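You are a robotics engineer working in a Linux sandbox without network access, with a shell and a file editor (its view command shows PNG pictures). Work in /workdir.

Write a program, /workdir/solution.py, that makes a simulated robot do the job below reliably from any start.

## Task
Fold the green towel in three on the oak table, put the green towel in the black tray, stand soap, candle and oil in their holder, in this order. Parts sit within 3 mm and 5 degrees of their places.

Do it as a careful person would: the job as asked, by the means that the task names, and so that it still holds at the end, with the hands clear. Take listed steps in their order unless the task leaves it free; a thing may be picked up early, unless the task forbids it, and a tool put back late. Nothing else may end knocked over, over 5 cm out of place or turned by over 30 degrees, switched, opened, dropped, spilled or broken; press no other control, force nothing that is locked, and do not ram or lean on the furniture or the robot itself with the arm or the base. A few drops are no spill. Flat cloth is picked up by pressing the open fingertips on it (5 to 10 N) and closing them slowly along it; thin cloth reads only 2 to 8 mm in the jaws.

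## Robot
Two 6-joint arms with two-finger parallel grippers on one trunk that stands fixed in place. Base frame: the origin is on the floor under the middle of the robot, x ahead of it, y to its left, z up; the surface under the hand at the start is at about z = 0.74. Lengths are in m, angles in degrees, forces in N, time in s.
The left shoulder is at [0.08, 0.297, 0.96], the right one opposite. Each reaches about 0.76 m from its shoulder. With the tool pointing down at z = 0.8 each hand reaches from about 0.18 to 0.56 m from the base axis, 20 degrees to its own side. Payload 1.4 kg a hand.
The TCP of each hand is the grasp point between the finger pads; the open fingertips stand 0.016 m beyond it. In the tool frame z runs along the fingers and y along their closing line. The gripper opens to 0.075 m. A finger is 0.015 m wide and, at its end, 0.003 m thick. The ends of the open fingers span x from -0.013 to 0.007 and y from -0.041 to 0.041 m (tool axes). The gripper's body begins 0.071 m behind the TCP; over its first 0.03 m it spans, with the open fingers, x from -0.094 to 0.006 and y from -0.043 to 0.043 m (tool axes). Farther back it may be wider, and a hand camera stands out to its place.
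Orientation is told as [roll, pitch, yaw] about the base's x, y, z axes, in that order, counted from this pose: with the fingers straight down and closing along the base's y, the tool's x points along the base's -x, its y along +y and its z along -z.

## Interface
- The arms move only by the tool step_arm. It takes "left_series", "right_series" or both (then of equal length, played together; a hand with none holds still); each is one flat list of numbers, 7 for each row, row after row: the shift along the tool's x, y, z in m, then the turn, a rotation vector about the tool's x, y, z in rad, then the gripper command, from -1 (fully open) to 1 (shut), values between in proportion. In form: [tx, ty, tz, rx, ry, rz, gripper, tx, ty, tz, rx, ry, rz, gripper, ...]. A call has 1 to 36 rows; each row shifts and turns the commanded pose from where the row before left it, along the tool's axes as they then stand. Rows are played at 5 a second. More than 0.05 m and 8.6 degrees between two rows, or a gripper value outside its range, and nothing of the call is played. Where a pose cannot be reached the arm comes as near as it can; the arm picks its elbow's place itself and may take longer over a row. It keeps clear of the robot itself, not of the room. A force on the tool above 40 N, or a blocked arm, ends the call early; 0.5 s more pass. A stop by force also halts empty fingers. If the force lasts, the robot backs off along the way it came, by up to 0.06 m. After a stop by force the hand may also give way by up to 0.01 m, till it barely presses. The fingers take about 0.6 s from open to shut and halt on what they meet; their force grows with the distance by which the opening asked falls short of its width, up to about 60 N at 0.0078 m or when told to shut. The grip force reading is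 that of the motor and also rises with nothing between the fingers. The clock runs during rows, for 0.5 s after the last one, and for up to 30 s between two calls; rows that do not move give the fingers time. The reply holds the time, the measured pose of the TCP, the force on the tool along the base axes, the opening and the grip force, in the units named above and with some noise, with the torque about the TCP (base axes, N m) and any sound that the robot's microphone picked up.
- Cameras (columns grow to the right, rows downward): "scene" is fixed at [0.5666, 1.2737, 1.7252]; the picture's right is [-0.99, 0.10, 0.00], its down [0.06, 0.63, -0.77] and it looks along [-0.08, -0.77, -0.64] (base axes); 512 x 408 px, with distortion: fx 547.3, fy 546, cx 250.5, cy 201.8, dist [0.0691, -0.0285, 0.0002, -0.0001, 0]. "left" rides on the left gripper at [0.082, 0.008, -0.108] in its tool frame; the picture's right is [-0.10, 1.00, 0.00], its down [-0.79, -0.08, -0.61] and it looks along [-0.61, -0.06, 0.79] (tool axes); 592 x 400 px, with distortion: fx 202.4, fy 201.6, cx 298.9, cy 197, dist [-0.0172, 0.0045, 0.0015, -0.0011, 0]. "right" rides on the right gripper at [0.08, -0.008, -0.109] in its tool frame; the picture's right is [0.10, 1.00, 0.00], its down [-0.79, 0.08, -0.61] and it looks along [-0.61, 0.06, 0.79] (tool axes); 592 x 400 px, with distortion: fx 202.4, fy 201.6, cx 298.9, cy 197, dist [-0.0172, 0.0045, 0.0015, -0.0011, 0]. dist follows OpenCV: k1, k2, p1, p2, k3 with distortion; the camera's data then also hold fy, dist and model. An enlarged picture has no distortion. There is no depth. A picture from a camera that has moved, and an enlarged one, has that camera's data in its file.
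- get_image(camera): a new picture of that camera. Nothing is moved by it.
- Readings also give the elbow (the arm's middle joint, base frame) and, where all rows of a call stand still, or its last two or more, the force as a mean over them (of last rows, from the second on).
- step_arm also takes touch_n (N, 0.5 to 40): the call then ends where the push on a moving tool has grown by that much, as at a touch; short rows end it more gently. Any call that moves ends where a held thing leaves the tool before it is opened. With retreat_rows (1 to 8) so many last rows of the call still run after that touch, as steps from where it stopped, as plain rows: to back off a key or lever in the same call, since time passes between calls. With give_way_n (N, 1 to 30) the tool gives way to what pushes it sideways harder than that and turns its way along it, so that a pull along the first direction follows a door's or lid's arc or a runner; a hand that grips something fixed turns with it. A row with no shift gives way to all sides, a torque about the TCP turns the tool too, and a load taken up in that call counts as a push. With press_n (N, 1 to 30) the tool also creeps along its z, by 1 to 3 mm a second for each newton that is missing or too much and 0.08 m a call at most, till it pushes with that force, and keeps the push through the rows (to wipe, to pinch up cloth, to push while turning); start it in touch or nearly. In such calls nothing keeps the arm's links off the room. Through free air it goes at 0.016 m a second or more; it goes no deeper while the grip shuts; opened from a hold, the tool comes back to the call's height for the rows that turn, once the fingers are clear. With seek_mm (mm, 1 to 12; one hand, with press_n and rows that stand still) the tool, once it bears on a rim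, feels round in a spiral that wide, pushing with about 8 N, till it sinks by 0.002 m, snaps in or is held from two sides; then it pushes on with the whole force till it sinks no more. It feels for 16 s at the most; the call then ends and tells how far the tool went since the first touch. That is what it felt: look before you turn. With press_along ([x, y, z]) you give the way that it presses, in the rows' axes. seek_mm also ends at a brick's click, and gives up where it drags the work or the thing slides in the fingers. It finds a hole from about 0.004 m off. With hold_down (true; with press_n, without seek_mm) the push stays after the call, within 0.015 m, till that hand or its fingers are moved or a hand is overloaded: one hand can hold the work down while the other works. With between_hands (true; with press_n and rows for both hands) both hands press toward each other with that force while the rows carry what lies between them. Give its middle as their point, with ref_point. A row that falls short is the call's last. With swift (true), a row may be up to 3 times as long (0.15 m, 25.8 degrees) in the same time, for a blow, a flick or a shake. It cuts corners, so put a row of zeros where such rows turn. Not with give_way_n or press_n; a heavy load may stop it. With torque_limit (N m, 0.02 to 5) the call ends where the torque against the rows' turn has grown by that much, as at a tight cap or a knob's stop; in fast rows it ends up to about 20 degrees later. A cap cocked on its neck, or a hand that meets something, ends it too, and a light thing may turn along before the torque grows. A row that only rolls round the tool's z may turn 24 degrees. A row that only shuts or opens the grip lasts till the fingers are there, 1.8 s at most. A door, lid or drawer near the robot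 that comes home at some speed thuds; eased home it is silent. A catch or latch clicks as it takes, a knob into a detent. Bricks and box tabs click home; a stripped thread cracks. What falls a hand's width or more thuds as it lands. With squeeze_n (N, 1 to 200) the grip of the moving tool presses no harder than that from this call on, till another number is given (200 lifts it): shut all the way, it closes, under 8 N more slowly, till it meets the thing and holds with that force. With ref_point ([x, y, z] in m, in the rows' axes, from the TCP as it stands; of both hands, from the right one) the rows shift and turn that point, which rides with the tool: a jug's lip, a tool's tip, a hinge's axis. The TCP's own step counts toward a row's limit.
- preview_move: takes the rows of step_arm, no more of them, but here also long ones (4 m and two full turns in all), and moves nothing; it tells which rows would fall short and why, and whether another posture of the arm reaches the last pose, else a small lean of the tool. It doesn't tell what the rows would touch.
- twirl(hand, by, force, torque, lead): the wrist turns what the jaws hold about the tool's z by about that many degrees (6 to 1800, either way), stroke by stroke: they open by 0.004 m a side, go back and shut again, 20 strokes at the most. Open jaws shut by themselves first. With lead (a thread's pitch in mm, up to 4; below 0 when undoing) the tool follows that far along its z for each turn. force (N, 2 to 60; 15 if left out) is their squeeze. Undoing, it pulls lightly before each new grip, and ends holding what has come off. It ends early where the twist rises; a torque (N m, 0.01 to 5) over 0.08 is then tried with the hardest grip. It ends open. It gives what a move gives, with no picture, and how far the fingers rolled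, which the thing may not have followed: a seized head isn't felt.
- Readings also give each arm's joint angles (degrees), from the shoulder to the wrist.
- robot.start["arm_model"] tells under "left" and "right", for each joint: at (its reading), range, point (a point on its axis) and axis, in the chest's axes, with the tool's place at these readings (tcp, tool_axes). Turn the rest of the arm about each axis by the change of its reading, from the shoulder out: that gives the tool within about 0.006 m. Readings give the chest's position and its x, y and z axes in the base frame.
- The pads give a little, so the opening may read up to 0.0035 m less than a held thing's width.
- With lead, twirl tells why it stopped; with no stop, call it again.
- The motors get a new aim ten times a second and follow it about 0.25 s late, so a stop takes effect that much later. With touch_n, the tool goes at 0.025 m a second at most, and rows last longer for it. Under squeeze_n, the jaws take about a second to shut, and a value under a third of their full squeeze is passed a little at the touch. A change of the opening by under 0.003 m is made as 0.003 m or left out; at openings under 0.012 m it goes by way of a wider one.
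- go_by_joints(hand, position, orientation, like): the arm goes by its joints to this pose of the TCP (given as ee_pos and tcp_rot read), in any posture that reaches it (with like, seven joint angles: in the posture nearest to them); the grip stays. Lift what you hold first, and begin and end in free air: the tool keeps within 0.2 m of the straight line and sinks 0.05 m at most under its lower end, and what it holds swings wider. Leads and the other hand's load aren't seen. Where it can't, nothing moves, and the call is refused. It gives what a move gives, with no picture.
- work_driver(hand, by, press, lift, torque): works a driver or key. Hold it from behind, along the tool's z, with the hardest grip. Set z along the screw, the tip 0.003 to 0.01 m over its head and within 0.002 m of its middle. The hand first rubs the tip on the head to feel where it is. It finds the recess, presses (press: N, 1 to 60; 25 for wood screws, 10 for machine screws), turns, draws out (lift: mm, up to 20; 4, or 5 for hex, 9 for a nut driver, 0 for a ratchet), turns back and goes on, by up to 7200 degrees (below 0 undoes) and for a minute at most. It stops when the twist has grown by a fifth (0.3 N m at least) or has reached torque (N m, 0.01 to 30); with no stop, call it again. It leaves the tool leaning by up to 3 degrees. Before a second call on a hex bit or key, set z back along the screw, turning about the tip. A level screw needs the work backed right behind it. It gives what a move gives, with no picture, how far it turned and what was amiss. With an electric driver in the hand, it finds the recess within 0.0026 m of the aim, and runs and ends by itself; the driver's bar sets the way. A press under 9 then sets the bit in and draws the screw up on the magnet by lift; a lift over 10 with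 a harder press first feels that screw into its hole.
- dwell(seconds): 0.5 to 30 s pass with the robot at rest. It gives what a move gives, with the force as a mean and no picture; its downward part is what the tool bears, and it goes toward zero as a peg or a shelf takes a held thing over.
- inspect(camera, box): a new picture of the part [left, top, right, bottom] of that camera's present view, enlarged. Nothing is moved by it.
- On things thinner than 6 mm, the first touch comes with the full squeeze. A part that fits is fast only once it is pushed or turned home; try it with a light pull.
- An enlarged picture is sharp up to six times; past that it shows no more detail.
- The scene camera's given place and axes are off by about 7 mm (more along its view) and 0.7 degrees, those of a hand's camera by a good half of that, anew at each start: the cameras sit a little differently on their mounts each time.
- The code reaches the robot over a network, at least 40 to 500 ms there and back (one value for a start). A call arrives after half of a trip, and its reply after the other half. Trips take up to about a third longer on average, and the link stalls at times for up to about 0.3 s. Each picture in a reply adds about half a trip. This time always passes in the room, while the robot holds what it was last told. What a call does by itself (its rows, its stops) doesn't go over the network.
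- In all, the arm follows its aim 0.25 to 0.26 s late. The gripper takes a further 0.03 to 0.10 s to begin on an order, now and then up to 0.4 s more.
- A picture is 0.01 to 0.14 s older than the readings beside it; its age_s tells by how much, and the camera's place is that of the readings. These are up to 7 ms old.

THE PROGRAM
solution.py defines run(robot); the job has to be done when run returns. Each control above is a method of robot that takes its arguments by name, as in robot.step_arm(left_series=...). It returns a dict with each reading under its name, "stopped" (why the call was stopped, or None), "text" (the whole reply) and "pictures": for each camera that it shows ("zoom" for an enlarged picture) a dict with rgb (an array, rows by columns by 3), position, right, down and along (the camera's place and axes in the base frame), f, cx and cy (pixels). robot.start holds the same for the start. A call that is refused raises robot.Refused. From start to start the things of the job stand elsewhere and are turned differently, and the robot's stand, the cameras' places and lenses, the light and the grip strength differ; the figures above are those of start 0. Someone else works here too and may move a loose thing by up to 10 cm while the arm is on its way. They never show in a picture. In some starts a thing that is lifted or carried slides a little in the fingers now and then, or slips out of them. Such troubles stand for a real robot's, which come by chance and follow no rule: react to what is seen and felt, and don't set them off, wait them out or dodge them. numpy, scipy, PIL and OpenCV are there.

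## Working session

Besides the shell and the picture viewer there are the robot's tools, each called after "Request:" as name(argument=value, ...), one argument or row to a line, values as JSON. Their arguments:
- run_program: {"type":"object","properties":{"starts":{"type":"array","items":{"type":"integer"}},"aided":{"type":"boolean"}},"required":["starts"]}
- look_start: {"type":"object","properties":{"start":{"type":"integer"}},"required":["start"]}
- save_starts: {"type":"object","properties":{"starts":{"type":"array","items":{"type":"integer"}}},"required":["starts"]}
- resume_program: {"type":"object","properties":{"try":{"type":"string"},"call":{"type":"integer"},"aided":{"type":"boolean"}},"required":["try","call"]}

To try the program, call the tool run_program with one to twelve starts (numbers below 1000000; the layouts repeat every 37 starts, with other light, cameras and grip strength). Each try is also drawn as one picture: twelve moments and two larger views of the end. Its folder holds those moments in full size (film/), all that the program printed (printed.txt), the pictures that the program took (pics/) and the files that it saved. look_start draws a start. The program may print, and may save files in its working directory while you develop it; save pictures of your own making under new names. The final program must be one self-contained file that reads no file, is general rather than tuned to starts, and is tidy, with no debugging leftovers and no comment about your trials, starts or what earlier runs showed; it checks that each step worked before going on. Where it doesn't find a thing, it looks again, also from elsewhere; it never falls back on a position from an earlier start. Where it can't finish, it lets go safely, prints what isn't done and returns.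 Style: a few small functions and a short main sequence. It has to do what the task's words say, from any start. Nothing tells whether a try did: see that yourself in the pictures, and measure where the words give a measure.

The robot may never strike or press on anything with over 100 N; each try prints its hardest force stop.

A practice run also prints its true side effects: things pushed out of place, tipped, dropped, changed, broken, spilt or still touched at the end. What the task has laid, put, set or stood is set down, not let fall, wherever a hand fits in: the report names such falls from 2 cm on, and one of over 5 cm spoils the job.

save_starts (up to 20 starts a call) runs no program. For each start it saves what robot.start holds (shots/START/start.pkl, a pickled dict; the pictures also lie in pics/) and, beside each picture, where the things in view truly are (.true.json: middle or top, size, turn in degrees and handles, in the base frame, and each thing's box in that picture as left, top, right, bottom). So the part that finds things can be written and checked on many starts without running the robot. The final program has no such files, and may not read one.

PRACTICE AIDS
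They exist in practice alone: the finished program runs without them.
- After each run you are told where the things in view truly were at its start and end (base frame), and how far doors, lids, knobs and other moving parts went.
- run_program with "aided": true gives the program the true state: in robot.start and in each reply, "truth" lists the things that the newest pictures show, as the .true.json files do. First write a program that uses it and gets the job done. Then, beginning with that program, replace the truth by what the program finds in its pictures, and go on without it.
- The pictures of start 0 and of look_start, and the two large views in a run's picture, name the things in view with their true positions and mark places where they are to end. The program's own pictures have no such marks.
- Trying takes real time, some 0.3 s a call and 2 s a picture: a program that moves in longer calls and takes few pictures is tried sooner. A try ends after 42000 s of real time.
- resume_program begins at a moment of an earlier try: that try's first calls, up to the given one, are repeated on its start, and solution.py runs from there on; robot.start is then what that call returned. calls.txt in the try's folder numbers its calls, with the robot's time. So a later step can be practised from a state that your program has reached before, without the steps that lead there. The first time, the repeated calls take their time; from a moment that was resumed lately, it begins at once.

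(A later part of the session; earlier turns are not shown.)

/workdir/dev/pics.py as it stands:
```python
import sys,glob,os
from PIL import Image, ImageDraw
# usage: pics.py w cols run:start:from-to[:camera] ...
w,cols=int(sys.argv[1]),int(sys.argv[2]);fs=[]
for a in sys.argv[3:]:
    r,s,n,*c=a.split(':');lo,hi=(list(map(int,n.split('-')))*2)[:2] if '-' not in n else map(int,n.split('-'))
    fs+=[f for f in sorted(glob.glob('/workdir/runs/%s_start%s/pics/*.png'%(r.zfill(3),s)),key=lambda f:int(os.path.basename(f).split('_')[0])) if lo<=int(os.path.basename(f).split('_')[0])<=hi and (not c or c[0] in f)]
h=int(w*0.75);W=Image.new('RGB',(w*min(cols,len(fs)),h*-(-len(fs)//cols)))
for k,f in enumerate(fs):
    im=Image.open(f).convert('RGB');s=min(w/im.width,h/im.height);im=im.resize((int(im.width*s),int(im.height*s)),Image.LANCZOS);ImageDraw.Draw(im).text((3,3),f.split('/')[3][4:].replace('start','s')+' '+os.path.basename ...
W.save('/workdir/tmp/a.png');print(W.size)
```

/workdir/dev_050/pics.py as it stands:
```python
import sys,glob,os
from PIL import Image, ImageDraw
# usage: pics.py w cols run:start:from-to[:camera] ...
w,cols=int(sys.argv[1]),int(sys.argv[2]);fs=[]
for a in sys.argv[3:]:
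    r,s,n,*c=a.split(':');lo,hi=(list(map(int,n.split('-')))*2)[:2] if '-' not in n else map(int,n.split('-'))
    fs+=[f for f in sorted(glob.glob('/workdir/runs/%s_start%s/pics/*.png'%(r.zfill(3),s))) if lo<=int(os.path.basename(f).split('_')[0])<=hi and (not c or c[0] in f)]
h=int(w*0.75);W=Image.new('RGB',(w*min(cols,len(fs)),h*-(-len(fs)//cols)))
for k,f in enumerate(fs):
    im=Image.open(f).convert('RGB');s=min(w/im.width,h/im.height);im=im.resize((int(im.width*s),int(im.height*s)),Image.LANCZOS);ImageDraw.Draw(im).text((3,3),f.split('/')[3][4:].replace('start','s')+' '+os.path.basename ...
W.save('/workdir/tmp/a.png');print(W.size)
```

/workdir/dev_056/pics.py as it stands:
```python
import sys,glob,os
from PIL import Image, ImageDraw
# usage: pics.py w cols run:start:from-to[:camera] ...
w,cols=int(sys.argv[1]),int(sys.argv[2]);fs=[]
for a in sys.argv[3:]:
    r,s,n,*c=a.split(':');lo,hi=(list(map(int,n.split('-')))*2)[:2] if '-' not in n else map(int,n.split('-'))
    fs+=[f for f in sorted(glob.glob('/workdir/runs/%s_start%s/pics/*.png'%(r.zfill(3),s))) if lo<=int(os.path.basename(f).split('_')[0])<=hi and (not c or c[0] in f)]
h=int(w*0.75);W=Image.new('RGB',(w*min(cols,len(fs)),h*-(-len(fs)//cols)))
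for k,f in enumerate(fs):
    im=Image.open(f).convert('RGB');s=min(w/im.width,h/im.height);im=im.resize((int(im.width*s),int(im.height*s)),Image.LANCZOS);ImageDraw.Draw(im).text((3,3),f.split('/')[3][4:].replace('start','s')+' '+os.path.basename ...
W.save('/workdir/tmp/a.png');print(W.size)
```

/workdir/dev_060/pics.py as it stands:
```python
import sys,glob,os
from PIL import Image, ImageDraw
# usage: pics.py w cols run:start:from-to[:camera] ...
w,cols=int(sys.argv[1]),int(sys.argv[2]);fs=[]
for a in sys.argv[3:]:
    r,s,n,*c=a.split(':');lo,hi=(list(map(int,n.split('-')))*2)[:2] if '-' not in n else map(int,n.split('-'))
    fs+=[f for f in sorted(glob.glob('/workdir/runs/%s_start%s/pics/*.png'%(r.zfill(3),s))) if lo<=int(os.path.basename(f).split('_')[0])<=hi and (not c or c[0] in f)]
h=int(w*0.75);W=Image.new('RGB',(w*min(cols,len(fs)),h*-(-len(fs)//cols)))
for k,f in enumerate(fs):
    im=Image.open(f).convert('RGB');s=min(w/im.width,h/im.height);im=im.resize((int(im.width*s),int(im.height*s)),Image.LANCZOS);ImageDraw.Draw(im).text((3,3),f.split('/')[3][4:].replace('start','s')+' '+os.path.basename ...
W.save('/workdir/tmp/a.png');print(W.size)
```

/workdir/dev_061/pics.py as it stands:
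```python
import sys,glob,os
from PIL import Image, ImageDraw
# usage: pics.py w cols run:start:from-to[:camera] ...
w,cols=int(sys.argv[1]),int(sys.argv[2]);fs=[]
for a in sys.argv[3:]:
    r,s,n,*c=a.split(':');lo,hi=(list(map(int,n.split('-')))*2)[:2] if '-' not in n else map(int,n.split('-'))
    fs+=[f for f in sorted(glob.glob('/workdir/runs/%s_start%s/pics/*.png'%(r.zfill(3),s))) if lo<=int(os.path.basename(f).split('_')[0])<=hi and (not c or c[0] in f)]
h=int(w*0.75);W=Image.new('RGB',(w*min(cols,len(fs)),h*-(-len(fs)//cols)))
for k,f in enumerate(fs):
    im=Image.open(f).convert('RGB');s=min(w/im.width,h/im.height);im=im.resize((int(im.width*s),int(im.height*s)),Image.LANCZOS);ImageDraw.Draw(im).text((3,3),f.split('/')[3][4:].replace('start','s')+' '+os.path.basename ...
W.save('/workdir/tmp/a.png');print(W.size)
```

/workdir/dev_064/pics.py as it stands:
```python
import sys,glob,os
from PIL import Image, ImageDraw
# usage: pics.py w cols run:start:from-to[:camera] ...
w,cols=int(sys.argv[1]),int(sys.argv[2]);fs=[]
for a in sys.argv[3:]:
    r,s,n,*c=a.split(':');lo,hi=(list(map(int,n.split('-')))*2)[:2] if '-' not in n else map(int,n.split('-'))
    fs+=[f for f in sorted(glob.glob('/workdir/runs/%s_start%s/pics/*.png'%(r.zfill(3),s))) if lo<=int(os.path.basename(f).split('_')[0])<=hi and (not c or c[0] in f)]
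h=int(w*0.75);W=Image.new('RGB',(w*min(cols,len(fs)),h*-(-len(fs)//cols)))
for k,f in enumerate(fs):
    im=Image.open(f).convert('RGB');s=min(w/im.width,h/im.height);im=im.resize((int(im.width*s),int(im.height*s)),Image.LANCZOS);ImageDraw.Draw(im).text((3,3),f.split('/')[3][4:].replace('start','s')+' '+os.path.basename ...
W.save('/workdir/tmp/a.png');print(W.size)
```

View /workdir/tmp/a.png

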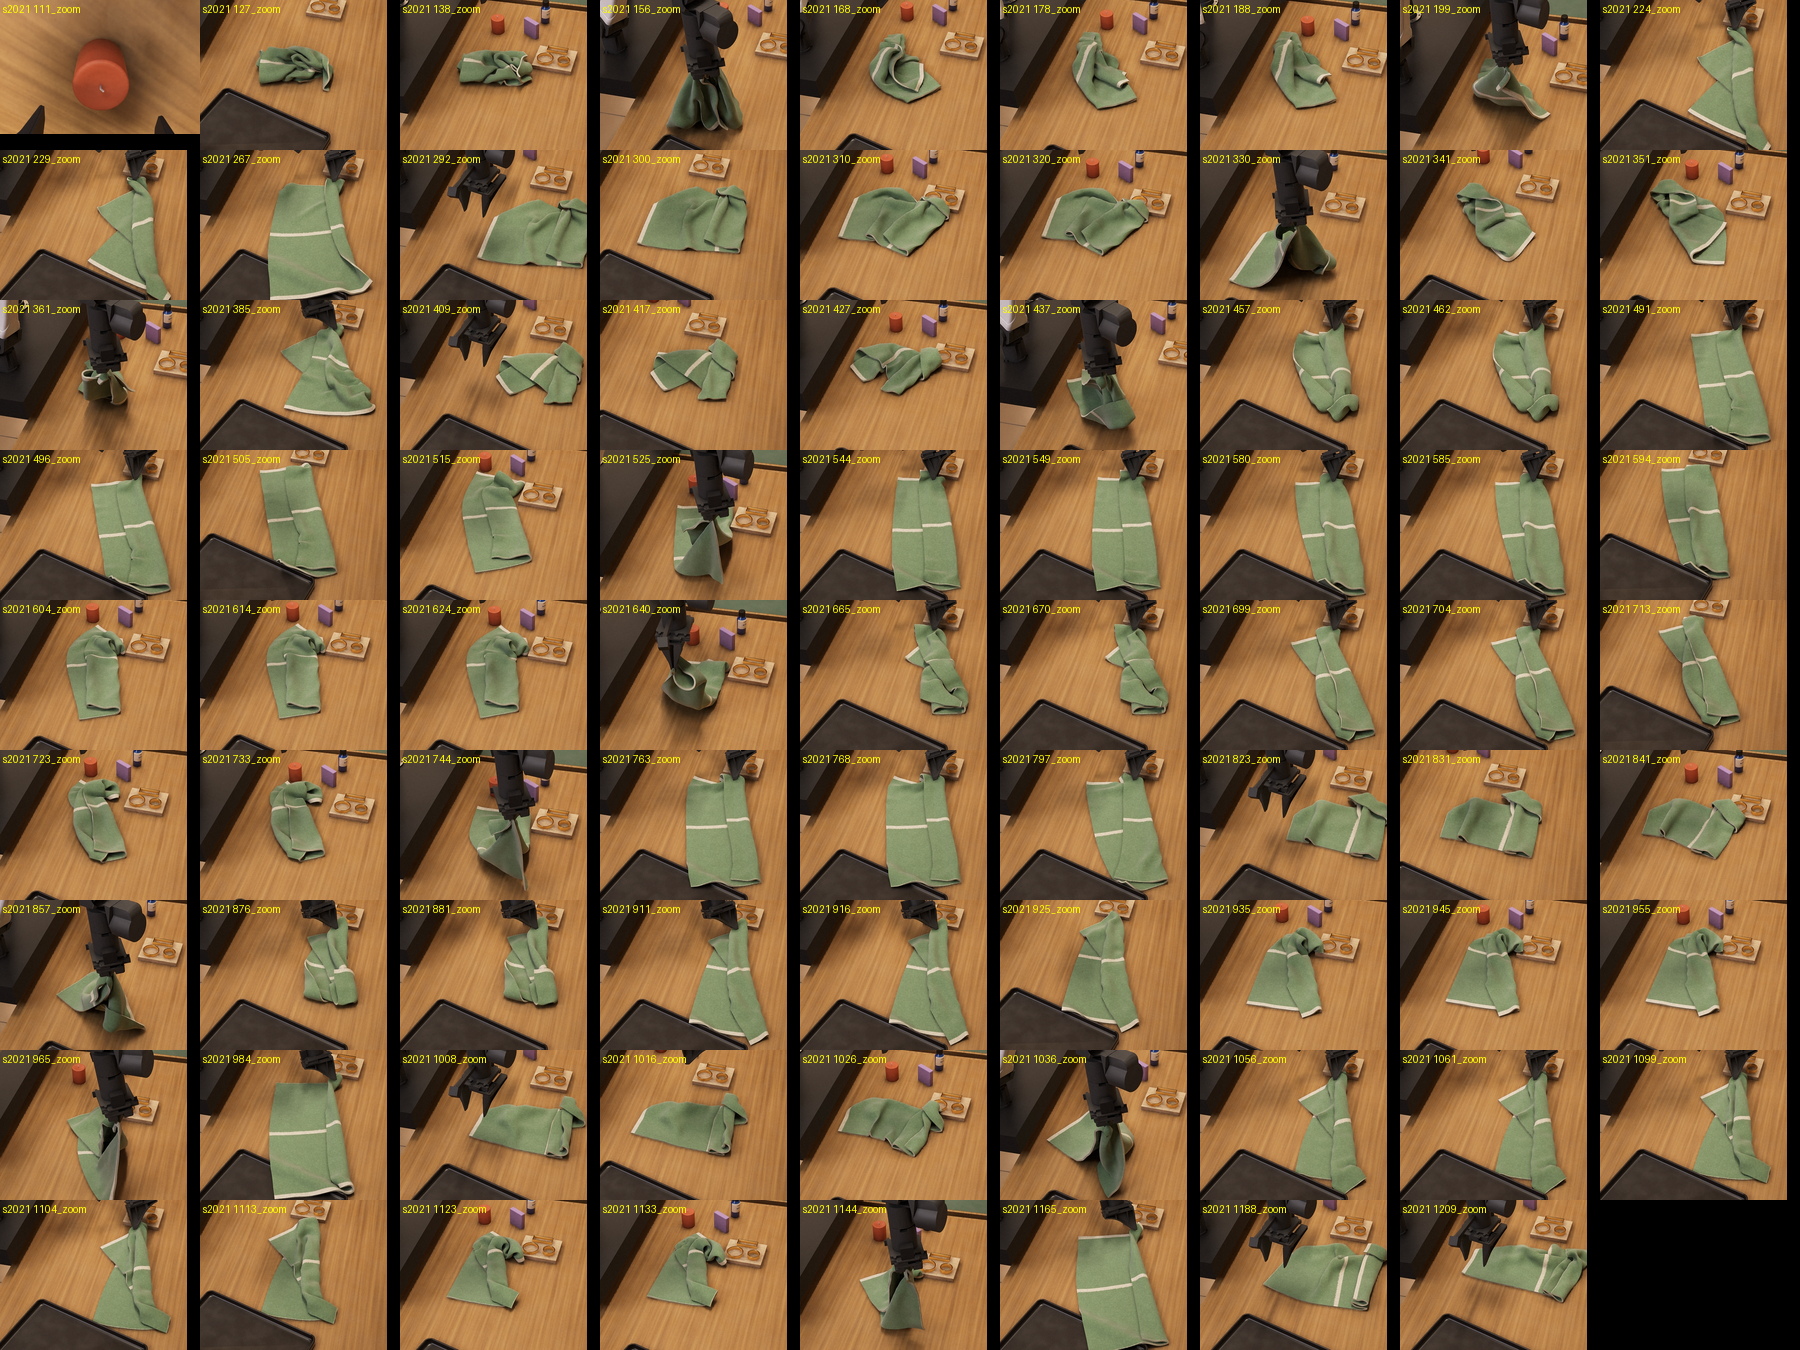

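```bash
cd /workdir; python dev/pics.py 350 5 64:2014:118-166:zoom 64:2014:139-166:left 64:2014:139-166:right 64:2021:138-138 64:2021:140-156:right 64:2021:140-156:left 64:2021:156-156
```

```text
(1750, 1048)
```

View /workdir/tmp/a.png

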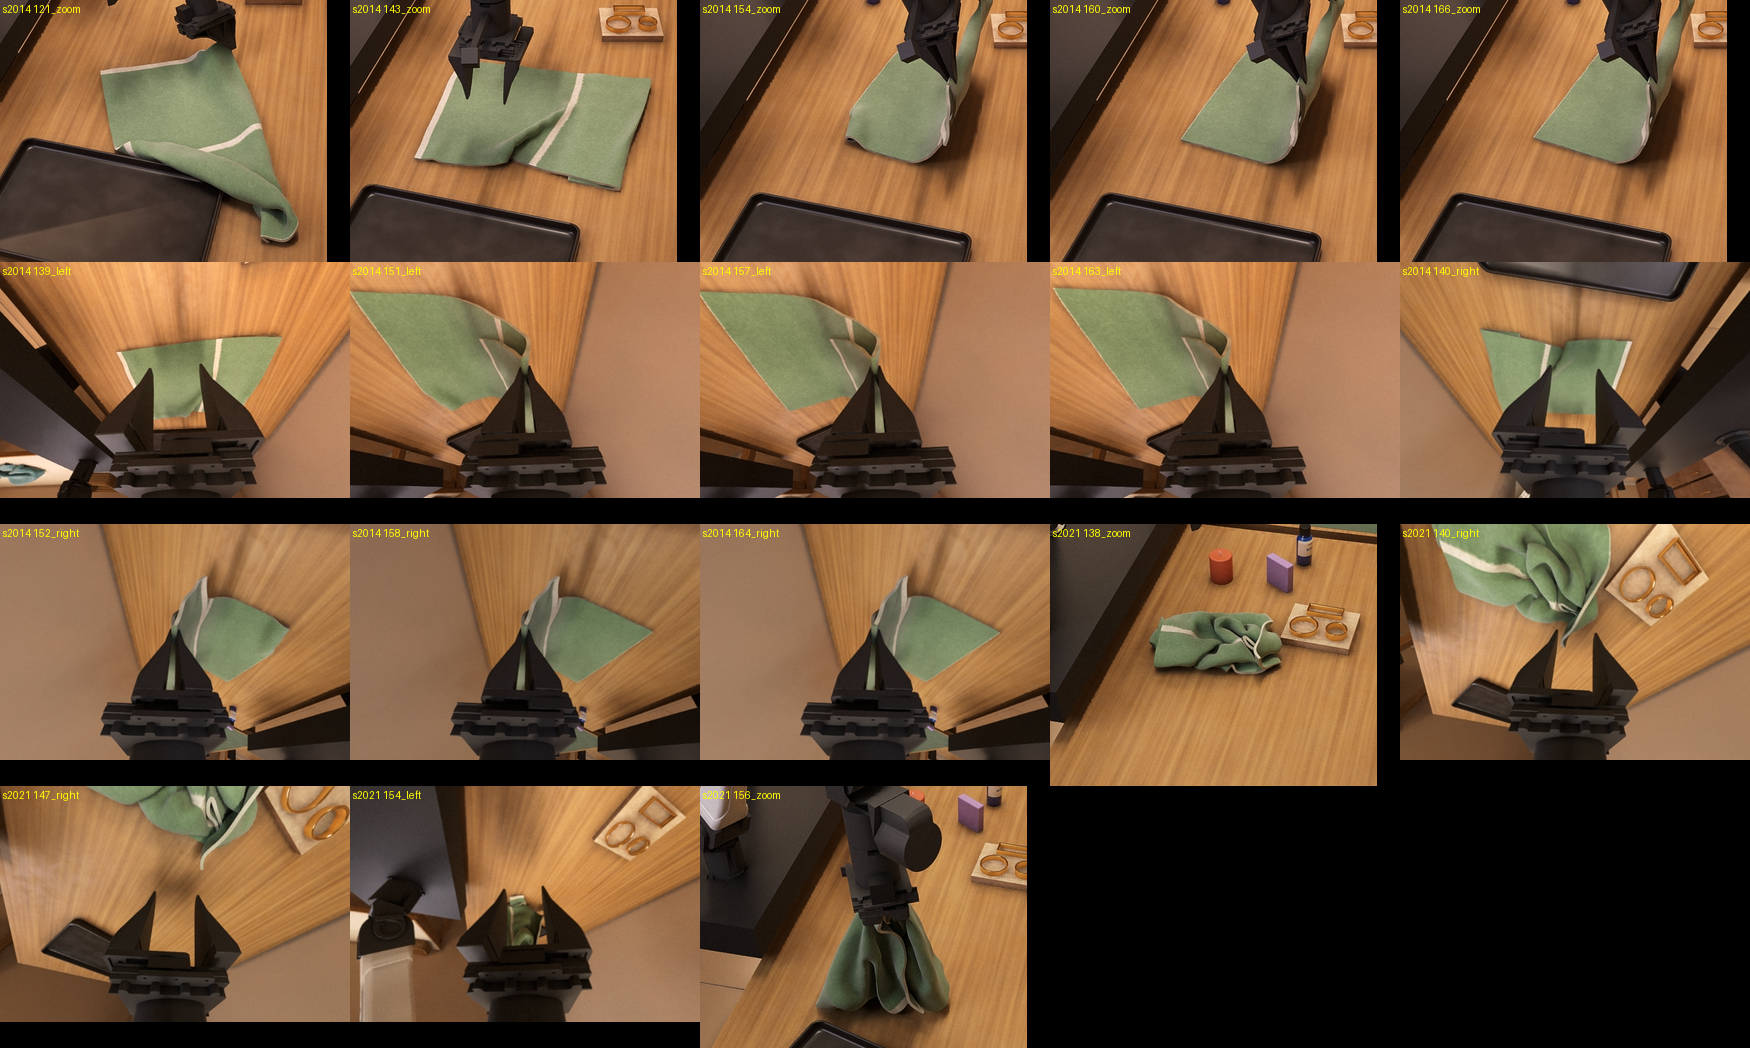

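```bash
cd /workdir; ls; ls dev; wc -l dev/p*.py; cat dev/build.sh dev/final.sh dev/ed.py
```

```text
__pycache__
dev
dev_018
dev_020
dev_023
dev_024
dev_030
dev_033
dev_035
dev_037
dev_040
dev_044
dev_050
dev_056
dev_060
dev_061
dev_064
pics
runs
shots
solution.py
solution_061.py
solution_064.py
start0
tmp
base.py
build.sh
calib_data.py
calib_fit.py
dbg.py
e1.py
ed.py
ends.py
exp.py
final.sh
grid.py
hangs.py
lay.py
lg.sh
msheet.py
off.py
p0_core.py
p1_arm.py
p2_things.py
p3_calib.py
p4_cell.py
p5_towel.py
p6_lane.py
p7_fold.py
p8_items.py
p9_main.py
pics.py
rows.py
sheet.py
show.py
stats.py
stats2.py
t1.py
t10.py
t11.py
t12.py
t13.py
t14.py
t15.py
t16.py
t17.py
t18.py
t19.py
t2.py
t20.py
t21.py
t22.py
t23.py
t24.py
t25.py
t26.py
t27.py
t28.py
t29.py
t3.py
t30.py
t31.py
t32.py
t33.py
t34.py
t4.py
t40.py
t41.py
t42.py
t43.py
t44.py
t45.py
t46.py
t47.py
t48.py
t49.py
t5.py
t50.py
t51.py
t52.py
t53.py
t54.py
t6.py
t7.py
t8.py
t9.py
undef.py
x1.py
x10.py
x11.py
x12.py
x13.py
x14.py
x15.py
x16.py
x17.py
x18.py
x19.py
x2.py
x20.py
x21.py
x22.py
x23.py
x24.py
x25.py
x26.py
x3.py
x4.py
x5.py
x6.py
x7.py
x8.py
x9.py
   274 dev/p0_core.py
   292 dev/p1_arm.py
   256 dev/p2_things.py
   130 dev/p3_calib.py
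   171 dev/p4_cell.py
   439 dev/p5_towel.py
    38 dev/p6_lane.py
   300 dev/p7_fold.py
   348 dev/p8_items.py
    87 dev/p9_main.py
    11 dev/pics.py
  2346 total
#!/bin/bash
cd /workdir; cat dev/p[0-9]_*.py dev/dbg.py dev/$1.py > solution.py; python -m py_compile solution.py
python /workdir/dev/undef.py
#!/bin/bash
cd /workdir; cat dev/p[0-9]_*.py | grep -v ' #D$' > solution.py; python -m py_compile solution.py
python /workdir/dev/undef.py; python -m pyflakes solution.py 2>/dev/null; wc solution.py
import re
def sub(path, old, new, count=1):
    path='/workdir/dev/'+path+'.py'
    s=open(path).read(); assert old in s, (path, old[:60]); open(path,'w').write(s.replace(old,new,count))
def redef(path, name, new):
    path='/workdir/dev/'+path+'.py'
    s=open(path).read(); m=re.search(r'^def %s\(.*?\n(?=\n\n|\Z)'%name, s, re.S|re.M); assert m,name
    open(path,'w').write(s[:m.start()]+new.strip('\n')+'\n'+s[m.end():] if new else s[:m.start()]+s[m.end()+2:])
```

```bash
cd /workdir; cat dev/p5_towel.py
```

```text
# ---------------------------------------------------------------- seeing cloth

WIDTH, PANEL = 0.296, 0.165
GRAIN = 0.002
Tip = namedtuple("Tip", "point inward bluntness bulk")


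def disc(radius):
    line = np.arange(-int(radius), int(radius) + 1)
    return (np.hypot(*np.meshgrid(line, line)) <= radius).astype(np.uint8)


def edge_frame(left, right):
    """The upright pose midway between two points whose y points to the left one."""
    return upright((left + right) / 2, azimuth(left - right) - np.pi / 2)


class Plan:
    """The towel seen from above: the part of the table that some view shows covered by it, and none shows bare."""

    def __init__(self, cell, views, middle, half, height=0.004):
        self.views = views #D
        self.grid = plan_grid(pose(at(middle, TABLE + height)), half, GRAIN)
        green, cream, self.wood, black = np.zeros((4, *self.grid.shape[:2]), bool)
        for view in views:
            pixels = view.pixels(self.grid)
            shown = view.shows(pixels, 1)
            items = [view.cover(cell.things[name].points, 0.004 * view.scale(cell.things[name].middle)) for name in ITEMS]
            clear = shown & (sample(hidden_by_robot(cell, view) | np.any(items, 0), pixels) < 0.5)
            for seen, colour, where in ((green, "towel", shown), (cream, "hem", clear), (self.wood, "bare", clear), (black, "black", clear)):
                seen |= where & (sample(view.mask(colour) & ((colour == "towel") | ~view.mask("towel")), pixels) > 0.5)
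        bare = self.wood | black & (outside(cell.tray.T, TRAY_SIZE, self.grid) < 0.01)
        self.unseen = ~(green | cream | bare)
        green &= outside(cell.table.T, TABLE_SIZE, self.grid) < 0.005
        cream &= (outside(cell.holder.T, HOLDER_SIZE, self.grid) > 0.005) & (cv2.dilate(green.astype(np.uint8), disc(11)) > 0)
        cloth = cv2.morphologyEx(((green | cream) & ~bare).astype(np.uint8), cv2.MORPH_CLOSE, disc(2))
        loops = cv2.findContours(cv2.morphologyEx(cloth, cv2.MORPH_OPEN, disc(1)), cv2.RETR_EXTERNAL, cv2.CHAIN_APPROX_NONE)[0]
        self.loop = max(loops, key=cv2.contourArea)[:, 0] if loops else np.zeros((1, 2), np.int32)
        self.mask = cv2.fillPoly(0 * cloth, [self.loop], 1) > 0
        self.cream = cream & self.mask
        self.area = self.mask.sum() * GRAIN ** 2
        self.outline = self.grid[tuple(self.loop.T[::-1])]

    def cell_of(self, point):
        return (np.asarray(point) - self.grid[0, 0])[..., :2] / GRAIN

    def along_outline(self, image, kernel):
        return cv2.filter2D(image.astype(np.float32), -1, kernel)[tuple(self.loop.T[::-1])]

    @cached_property
    def tips(self):
        """The points of the outline that stick out, the sharpest first."""
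        small, large = (disc(radius / GRAIN) / disc(radius / GRAIN).sum() for radius in (0.03, 0.08))
        offsets = np.meshgrid(*[np.arange(len(small)) - len(small) // 2] * 2)
        share, dx, dy = (self.along_outline(self.mask | self.unseen, small * weight) for weight in (1, *offsets))
        bulk, tips = self.along_outline(self.mask, large), []
        for i in np.argsort(share):
            if share[i] < 0.42 and all(norm(self.outline[i] - tip.point) > 0.04 for tip in tips):
                tips.append(Tip(self.outline[i], unit([dx[i], dy[i], 0]), float(share[i]), float(bulk[i])))
        return tips

    def corner_near(self, point, inward, within):
        """The tip that best fits a place and a direction into the cloth; None if there is none."""
        tips = [tip for tip in self.tips if norm((tip.point - point)[:2]) < within and tip.inward @ unit(inward) > 0.4]
        return min(tips, key=lambda tip: norm((tip.point - point)[:2]) / within + 4 * tip.bluntness, default=None)

    def edge_near(self, place):
        """The pose (x into the cloth) and length of the longest straight piece of outline about where a pose is."""
        knots = cv2.approxPolyDP(self.loop, 1.5, True)[:, 0]
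        knots = [int(np.argmin(np.abs(self.loop - knot).sum(1))) for knot in knots]
        choices = [(0.0, place, 0.0)]
        for i, j in permutations(knots, 2):
            piece = np.roll(self.outline, -i, 0)[:(j - i) % len(self.outline) + 1][::-1]
            length, half = norm(piece[0] - piece[-1]), len(piece) // 2
            if 0.05 < length < WIDTH + 0.03:
                frame = edge_frame(piece[:half].mean(0), piece[half:].mean(0))
                bend = np.ptp(piece @ frame[:3, 0])
                if frame[:3, 0] @ place[:3, 0] > 0.85 and bend < 0.025:
                    choices.append((length - 2 * bend - max(norm((frame - place)[:2, 3]) - 0.06, 0), frame, length))
        return max(choices, key=lambda entry: entry[0])[1:]

    def stripe_near(self, place):
        """The pose of the towel's middle stripe, if it lies straight along the y of a pose and near it; else None."""
        points = apply(inverse(place), self.grid[self.cream])
        points = points[(np.abs(points[:, :2]) < [0.09, 0.12]).all(1)]
        line = [0, np.median(points[:, 0]) if len(points) else 0]
        for within in (0.035, 0.02, 0.012):
            u, v = points[np.abs(points[:, 0] - np.polyval(line, points[:, 1])) < within, :2].T
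            if len(u) < 100 or np.ptp(v) < 0.16:
                return None
            line = np.polyfit(v, u, 1)
        return place @ upright([line[1], 0, 0.004], -np.arctan(line[0]))

    def chord(self, point, way):
        """The ends of the stretch of cloth along a line through a point, first the one that lies along way."""
        line = point + np.outer(np.arange(0.25, -0.25, -GRAIN), way)
        cloth, unseen = (sample(image, self.cell_of(line)) > 0.499 for image in (self.mask, self.unseen))
        labels = ndimage.label(cloth | unseen)[0]
        own = cloth & (labels == labels[len(line) // 2])
        return line[own][[0, -1]] if own.any() else np.array([point, point])

    @cached_property
    def box(self):
        """Pose and size of the smallest rectangle round the towel, its long side along x."""
        middle, size, angle = cv2.minAreaRect(self.outline[:, :2].astype(np.float32))
        return upright(at(middle, TABLE), rad(angle + 90 * (size[0] < size[1]))), np.array([max(size), min(size)])


def plan_round(cell, middle, hand_views, height=0.004):
    overview = cell.scene.zoom(cell.scene.look(), at(middle, TABLE) + ring(0.3, 0))
    return Plan(cell, [overview] + hand_views, middle, 0.3, height)


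def find_towel(cell):
    """Search the table for the towel, and look at it from two sides."""
    park(*cell.arms)
    for view, _ in chain([(cell.scene.look(),) * 2], hand_views(cell, cell.table.middle)):
        plan = Plan(cell, [view], cell.table.T[:3, 3], 0.7)
        if plan.area > 0.005:
            middle = plan.box[0][:3, 3]
            park(*cell.arms)
            return plan_round(cell, middle, [look_down(cell.right if middle[1] < 0.2 else cell.left, middle)])
    raise Failed("the towel is not to be seen")


def stand_by(cell, arms, distance=0.06):
    """Take hands to their sides of the lane, from where they look down on it."""
    yaw, goals = azimuth(cell.lane[:3, 0]), {}
    for arm in arms:
        point = apply(cell.lane, [distance, 0.17 * arm.side, 0.16])
        twist = np.clip(yaw - arm.side * np.pi / 2 - arm.bearing(point), -1.8, 1.8)
        goals[arm] = arm.leaning(point, arm.bearing(point) + twist)
    travel(goals, rest=1)


def look_over(cell, distance):
    """Look at the lane from both sides, so far along it."""
    stand_by(cell, cell.arms, min(max(distance, 0.02), 0.16))
    return plan_round(cell, apply(cell.lane, [distance, 0, 0]), [arm.look() for arm in cell.arms])


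# ---------------------------------------------------------------- handling cloth

def yaw_of(T):
    """How far a tool is turned about its own axis, counted as if it pointed straight down."""
    axis = np.cross(T[:3, 2], -UP)
    return azimuth(-turn(unit(axis) * np.arccos(np.clip(-T[2, 2], -1, 1))) @ T[:3, 0])


def tipped_apart(poses):
    """The poses of both hands, tipped away from each other about their fingertips till the arms are clear."""
    def tipped(arm, T, rotation):
        U = pose(apply(T, TIP * UP), turn(arm.side * rotation) @ T[:3, :3]) @ pose(-TIP * UP)
        return U if arm.reaches(U, 3) else T

    best = poses
    for angle, axis in product(rad(range(0, 45, 3)), rad((180, 135, 90))):
        best = max(best, {arm: tipped(arm, T, angle * heading(axis)) for arm, T in poses.items()}, key=gap_between)
        if gap_between(best) > 2 * ELBOW_ROOM:
            break
    return best


def stations_along(arm, route, yaw):
    """Poses that lead the fingertips through some points while the hand turns to a yaw and leans as it must."""
    route = [arm.tip] + list(route)
    points = np.vstack([np.linspace(a, b, 7)[1:] for a, b in zip(route, route[1:])])
    start = wrap(yaw_of(arm.T) - arm.bearing(arm.tip))
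    end = start if yaw is None else wrap(yaw - arm.bearing(points[-1]))
    twists = np.clip(np.interp(np.arange(len(points)), [-1, min(11, len(points) - 1)], [start, end]), -1.85, 1.85)
    poses = [arm.leaning(point, arm.bearing(point) + twist) for point, twist in zip(points, twists)]
    if any(T is None for T in poses):
        raise Failed(f"the {arm.name} hand cannot reach along its way")
    return poses


def carry(routes, yaws=None, step=0.035, rest=0):
    """Lead the fingertips of one hand, or of both in step, through lists of points."""
    paths = {arm: stations_along(arm, route, (yaws or {}).get(arm)) for arm, route in routes.items()}
    if len(paths) == 2:
        pairs = [tipped_apart(dict(zip(paths, poses))) for poses in zip(*paths.values())]
        paths = {arm: [pair[arm] for pair in pairs] for arm in paths}
    move(paths, step=step, rest=rest)


def near_rim(cell, point):
    """Whether a pinch at a point might catch the rim of the tray or the holder under the cloth."""
    return any(abs(outside(thing.T, thing.size, point)) < 0.032 for thing in (cell.tray, cell.holder))


def pinch_pose(cell, arm, point, yaw, leeway, like=None):
    """A pose with both fingertips level on a point, turned about as asked or like another pose; None if there is none."""
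    if near_rim(cell, point):
        return None
    obstacles, choices = cell.obstacles(), []
    for twist, flip, tilt in product(range(-leeway, leeway + 1, 15), (0, np.pi), range(-32, 41, 4)):
        T = pose(point, tool(yaw + flip + rad(twist), rad(tilt))) @ pose([0.003 - np.clip(tilt, -8, 8) / 1200, 0, -TIP])
        effort = 2 * abs(joints_for(arm.shoulder, T)[0][5]) if like is None else 40 * norm(turn_between(T, like))
        choices.append((abs(tilt) + abs(twist) / 2 + effort, T))
    return next((T for _, T in sorted(choices, key=lambda entry: entry[0]) if arm.allows(T, 6)
                 and arm.allows(shifted(T, 0.04 * UP), 3) and clearance(T, 0.056, obstacles) > 0.008), None)


def holds_cloth(arm):
    return arm.opening == 0 and arm.width > 0.0006


def pinch(poses, opening, force=7):
    """Press the open fingertips on the cloth and close them slowly along it; returns whether cloth comes up."""
    for arm in poses:
        arm.opening = opening
    move({arm: [shifted(T, 0.025 * UP), shifted(T, 0.007 * UP)] for arm, T in poses.items()}, step=0.015, rest=1)
    if press(poses, force, [opening] * 5 + list(np.linspace(opening, 0, 10)[1:]) + [0, 0]):
        press(poses, force, [*np.arange(min(arm.width for arm in poses), 0, -0.005), 0, 0])
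    play({arm: [(shifted(arm.read, rise * UP), 0) for rise in (0, 0.008, 0.016, 0.02, 0.02)] for arm in poses})
    return all(arm.width > 0.0017 for arm in poses)


def let_go(*arms, opening=0.055):
    set_jaws(arms, opening, 7)
    move({arm: [T, arm.eased(arm.raised(T, CLEAR))] for arm in arms for T in [shifted(arm.T, 0.02 * UP)]})


def tip_pose(cell, arm, tip, twist, leeway, inset=0.036, like=None):
    point = tip.point + inset * (1 + 0.27 * abs(twist)) * heading(azimuth(tip.inward) - twist / 5)
    return pinch_pose(cell, arm, point, azimuth(tip.inward) + twist, leeway, like)


def pinch_tip(cell, arm, tip, twist, leeway, within=0.04):
    """Look closely at a tip of the towel, and pinch up a ridge turned by about twist from its middle line; returns by how much."""
    def aim(inset, like):
        poses = (tip_pose(cell, arm, tip, twist, leeway + more, inset, like) for more in (0, 15, 30, 45))
        return next((T for T in poses if T is not None), like)

    T = aim(0.036, None)
    if T is None:
        raise Failed("a corner of the towel is out of reach")
    for attempt, (inset, opening) in enumerate(((0.034, 0.046), (0.039, 0.051), (0.045, 0.056))):
        arm.opening, above = opening, arm.raised(T, TABLE + 0.095)
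        move({arm: [above] if attempt else way_to(arm, above)}, rest=1)
        plan = Plan(cell, [arm.look()], tip.point, within + 0.06)
        show_plan(cell, plan, 'close', [tip.point]) #D
        tip = plan.corner_near(tip.point, tip.inward, within) or tip
        T = aim(inset, T)
        if pinch({arm: T}, opening):
            log('P', arm.name[0], attempt, round(1000 * arm.width, 1), 't', round(np.degrees(np.arccos(-T[2, 2]))), 'w', round(np.degrees(wrap(yaw_of(T) - azimuth(tip.inward), np.pi))), grips(cell)) #D
            return yaw_of(T) - azimuth(tip.inward)
        set_jaws([arm], opening)
        within += 0.025
    raise Failed("the towel cannot be pinched")


def stretch(cell, most):
    """Draw the hands apart till the cloth holds them back, then ease the pull; returns the span between them."""
    def part(by):
        move({arm: [shifted(arm.T, arm.side * by / 2 * way)] for arm in cell.arms}, rest=1)
        return norm(cell.left.tip - cell.right.tip)

    way, span, lag = unit(cell.left.tip - cell.right.tip), norm(cell.left.tip - cell.right.tip), 0
    while lag < 0.028 and span < most:
        before, span = span, part(0.02)
        lag += before + 0.02 - span
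    part(-max(lag, 0.001))
    log('S', round(1000 * span), grips(cell)) #D
    if not all(holds_cloth(arm) for arm in cell.arms):
        raise Failed("the towel slipped out of the fingers")
    return span


# ---------------------------------------------------------------- opening the towel

DRAW_OUT = [[0.3, 0, 0.2], [0.43, 0, 0.22]]
ACROSS = [[0.22, -0.1, 0.52], [0.21, -0.09, 0.46], [0.02, 0.1, 0.04]]
LOWER = [[0, 0, 0.58], [0, 0, 0.53], [0.28, 0, 0.26]]
FLAPS = [[-0.21, 0, 0.34], [-0.26, 0, 0.27], [-0.16, 0, 0.19], [-0.06, 0, 0.09], [0, 0, 0.035]]


def best_tip(cell, arm, tips, flaw):
    """The tip with the least flaw among those that a hand can pinch."""
    for tip in sorted(tips, key=flaw):
        if tip_pose(cell, arm, tip, 0, 90) is not None:
            return tip
    raise Failed("no corner of the towel is within reach")


def slide(cell, start, goal):
    """Press two fingertips on the towel and push it across the table."""
    arm = nearest_arm(cell, start)
    near = arm.nearer(start, 0.64)
    path = [arm.leaning(at(point + near, TABLE + 0.04), arm.bearing(start)) for point in np.linspace(start, goal, 6)]
    if any(T is None for T in path):
        raise Failed("the towel is out of reach")
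    park(arm.other)
    arm.opening = 0.05
    travel({arm: path[0]}, rest=1)
    press([arm], 5, [0.05] * 8)
    sunk = (arm.tip[2] - TABLE - 0.04) * UP
    log('SLIDE', arm.name, start[:2], goal[:2], round(arm.tip[2] - TABLE, 3)) #D
    play(rows_along({arm: [shifted(T, sunk) for T in path]}, 0.012, 1), press_n=5)
    move({arm: [arm.raised(arm.T, CLEAR)]})


def heap_place(cell):
    place = apply(cell.lane, [0.06, np.clip(0.06 - cell.lane[1, 3], -0.04, 0.09), 0])
    return place - np.clip(norm((place - cell.left.shoulder)[:2]) - 0.46, 0, 0.09) * heading(cell.left.bearing(place))


def put_down(cell):
    """Lay what still hangs from the hands down across the lane, and open both."""
    holders = [arm for arm in cell.arms if holds_cloth(arm)]
    try:
        if len(holders) == 2:
            let_go(cell.left)
        if holders and holders[-1].tip[2] > TABLE + 0.07:
            arm = holders[-1]
            set_jaws([arm.other], WIDEST)
            park(arm.other)
            carry({arm: [at(arm.tip, TABLE + 0.35), *(point + arm.nearer(point, 0.58) for point in apply(cell.lane, ACROSS))]})
    finally:
        set_jaws(cell.arms, WIDEST)


def take_from_tray(cell, points):
    arm = cell.right
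    T = next((T for point in points[::10][:60] for T in [pinch_pose(cell, arm, point + 0.02 * UP, arm.bearing(point), 90)] if T is not None), None)
    if T is None:
        raise Failed("the towel is out of reach")
    travel({arm: arm.raised(T, CLEAR)})
    pinch({arm: T}, 0.055)
    move({arm: [arm.raised(arm.T, CLEAR)]})
    put_down(cell)


def fetch_heap(cell):
    """Bring the towel to where both hands reach it well; returns its plan."""
    goal, plan = heap_place(cell), find_towel(cell)
    for _ in range(3):
        points = plan.grid[::3, ::3][plan.mask[::3, ::3]]
        points = points[np.argsort(np.linalg.norm(points - points.mean(0), axis=1))]
        free = points[outside(cell.tray.T, TRAY_SIZE, points) > 0.045]
        if len(free) < len(points) / 4:
            take_from_tray(cell, points)
        elif norm(points[0] - goal) > max(0.045, 1.3 * plan.area):
            slide(cell, free[0], goal)
        else:
            break
        plan = find_towel(cell)
    return plan


def draw_out(cell):
    """Draw the heap out by a tip at its far right, and pinch the far corner that trails behind; returns the hands' twists to the cloth."""
    (left, right), plan = cell.arms, fetch_heap(cell)
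    tip = best_tip(cell, right, plan.tips, lambda tip: tip.bulk + 0.2 * tip.bluntness + tip.point @ [-1.2, 1.2, 0])
    end = at(plan.outline[np.argmax(np.linalg.norm(plan.outline - tip.point, axis=1) + 0.3 * plan.outline[:, 1])], TABLE)
    show_plan(cell, plan, 'heap', [tip.point]) #D
    twist = pinch_tip(cell, right, tip, 0, 90, 0.09)
    away = upright(end, np.clip(azimuth(tip.point - end), -rad(100), -rad(65)))
    carry({right: [right.tip + 0.06 * UP, *apply(away, DRAW_OUT)]}, {right: azimuth(-away[:3, 0]) + twist}, step=0.025)
    plan = plan_round(cell, apply(away, [0.12, 0, 0]), [look_down(left, apply(away, [0.1, 0.04, 0]), 0.25)])
    tip = best_tip(cell, left, plan.tips, lambda tip: tip.point @ away[:3, :2] @ [1, -1.4] + 0.2 * tip.bluntness)
    show_plan(cell, plan, 'trail', [tip.point]); log('END', tip.point[:2].round(2), round(np.degrees(azimuth(tip.inward))), round(tip.bluntness, 2), corner_error(cell, tip.point)) #D
    return {left: pinch_tip(cell, left, tip, -rad(45), 15) - rad(45), right: twist}


def take_lowest(cell, twist):
    """Hang the towel from the left hand, lower it, and pinch the corner that comes down first; returns the right hand's twist to it."""
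    left, right = cell.arms
    place = apply(cell.lane, [0.1, -0.08, 0])
    place += left.nearer(place, 0.56)
    away = upright(place, azimuth(cell.lane[:3, 0]) + rad(85))
    park(right)
    carry({left: [at(left.tip, TABLE + 0.35), apply(away, LOWER[0])]}, {left: azimuth(-away[:3, 0]) + twist}, rest=10)
    corners(cell, 'dangle', left.tip - 0.28 * UP, 0.42); log('LONG', 0.55, (left.tip[2] - corners(cell)[:, 2]).round(2)) #D
    carry({left: apply(away, LOWER[1:])}, {left: yaw_of(left.T)}, step=0.025)
    plan = Plan(cell, [look_down(right, apply(away, [-0.05, 0, 0]), 0.25)], place, 0.25)
    tip = best_tip(cell, right, plan.tips, lambda tip: tip.point @ away[:3, 0] + 0.2 * tip.bluntness)
    show_plan(cell, plan, 'trail', [tip.point]); log('END', tip.point[:2].round(2), round(np.degrees(azimuth(tip.inward))), round(tip.bluntness, 2), corner_error(cell, tip.point)) #D
    return pinch_tip(cell, right, tip, 0, 90)


def lay_flap(cell, twists):
    """Stretch the towel between the hands and lay it down trailing toward the robot; returns the pose of its left end."""
    def both(points):
        return {cell.left: points, cell.right: points - span * end[:3, 1] + 0.03 * UP}

    end = upright(apply(cell.lane, [0.25, np.clip(0.07 - cell.lane[1, 3], -0.07, 0.05), 0]), azimuth(cell.lane[:3, 0]) / 2 + rad(14))
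    end = shifted(end, cell.left.nearer(end[:3, 3], 0.64))
    end = shifted(end, -max(apply(inverse(cell.right.wall) @ end, [0, -0.42, 0])[0] + 0.1, 0) * cell.right.wall[:3, 0])
    way, span = apply(end, FLAPS), norm(cell.left.tip - cell.right.tip) - 0.01
    yaws = {arm: azimuth(-arm.side * end[:3, 1]) + twist for arm, twist in twists.items()}
    carry({arm: [arm.tip + 0.1 * UP, *route] for arm, route in both(way[:1]).items()}, yaws, rest=2)
    span = stretch(cell, 0.52) - 0.02
    corners(cell, 'diag', way[0] + [0.05, -0.2, -0.1], 0.36) #D
    carry(both(way), yaws, step=0.025)
    return end


def flap_tip(cell, end):
    """The corner at the other end of the short edge that the left hand holds."""
    places, views = [end @ upright(0, swing) @ pose([-0.24, -0.03, 0]) for swing in (0, rad(30))], []
    for shift in ([0, 0, 0], [-0.02, 0.08, 0]):
        views.append(look_down(cell.right, apply(places[0], shift), 0.22))
        plan = plan_round(cell, apply(places[0], [0.1, -0.1, 0]), views)
        tips = [plan.corner_near(T[:3, 3], T[:3, 0] - 0.6 * T[:3, 1], within) for T, within in zip(places, (0.14, 0.1))]
        tips = [tip for tip in tips if tip and norm(tip.point - cell.left.tip) > 0.17]
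        show_plan(cell, plan, 'flaps', [tip.point for tip in tips][:1]) #D
        if cell.extra.pop('spoil', 0): break #D
        if tips:
            return tips[0]
        views.append(cell.left.look())
    raise Failed("no second corner of the towel lies open")


def pinch_flap(cell, end):
    left, right = cell.arms
    let_go(right)
    tip = flap_tip(cell, end)
    if tip_pose(cell, right, tip, rad(45), 15, 0.05) is None:
        carry({left: [left.tip + [-0.01, 0.03, 0]]}, {left: yaw_of(left.T) - rad(45)})
        log('TURNED') #D
    pinch_tip(cell, right, tip, rad(45), 15)


def take_short_edge(cell):
    """Open the crumpled towel till the hands hold both ends of a short edge; the left one keeps its corner meanwhile."""
    twists = draw_out(cell)
    for again in (False, True):
        try:
            if again:
                let_go(cell.right)
                twists[cell.right] = take_lowest(cell, twists[cell.left])
            return pinch_flap(cell, lay_flap(cell, twists))
        except Failed:
            log('AGAIN'); log('WHY', sys.exc_info()[1]) #D
            if again or not holds_cloth(cell.left):
                raise
```

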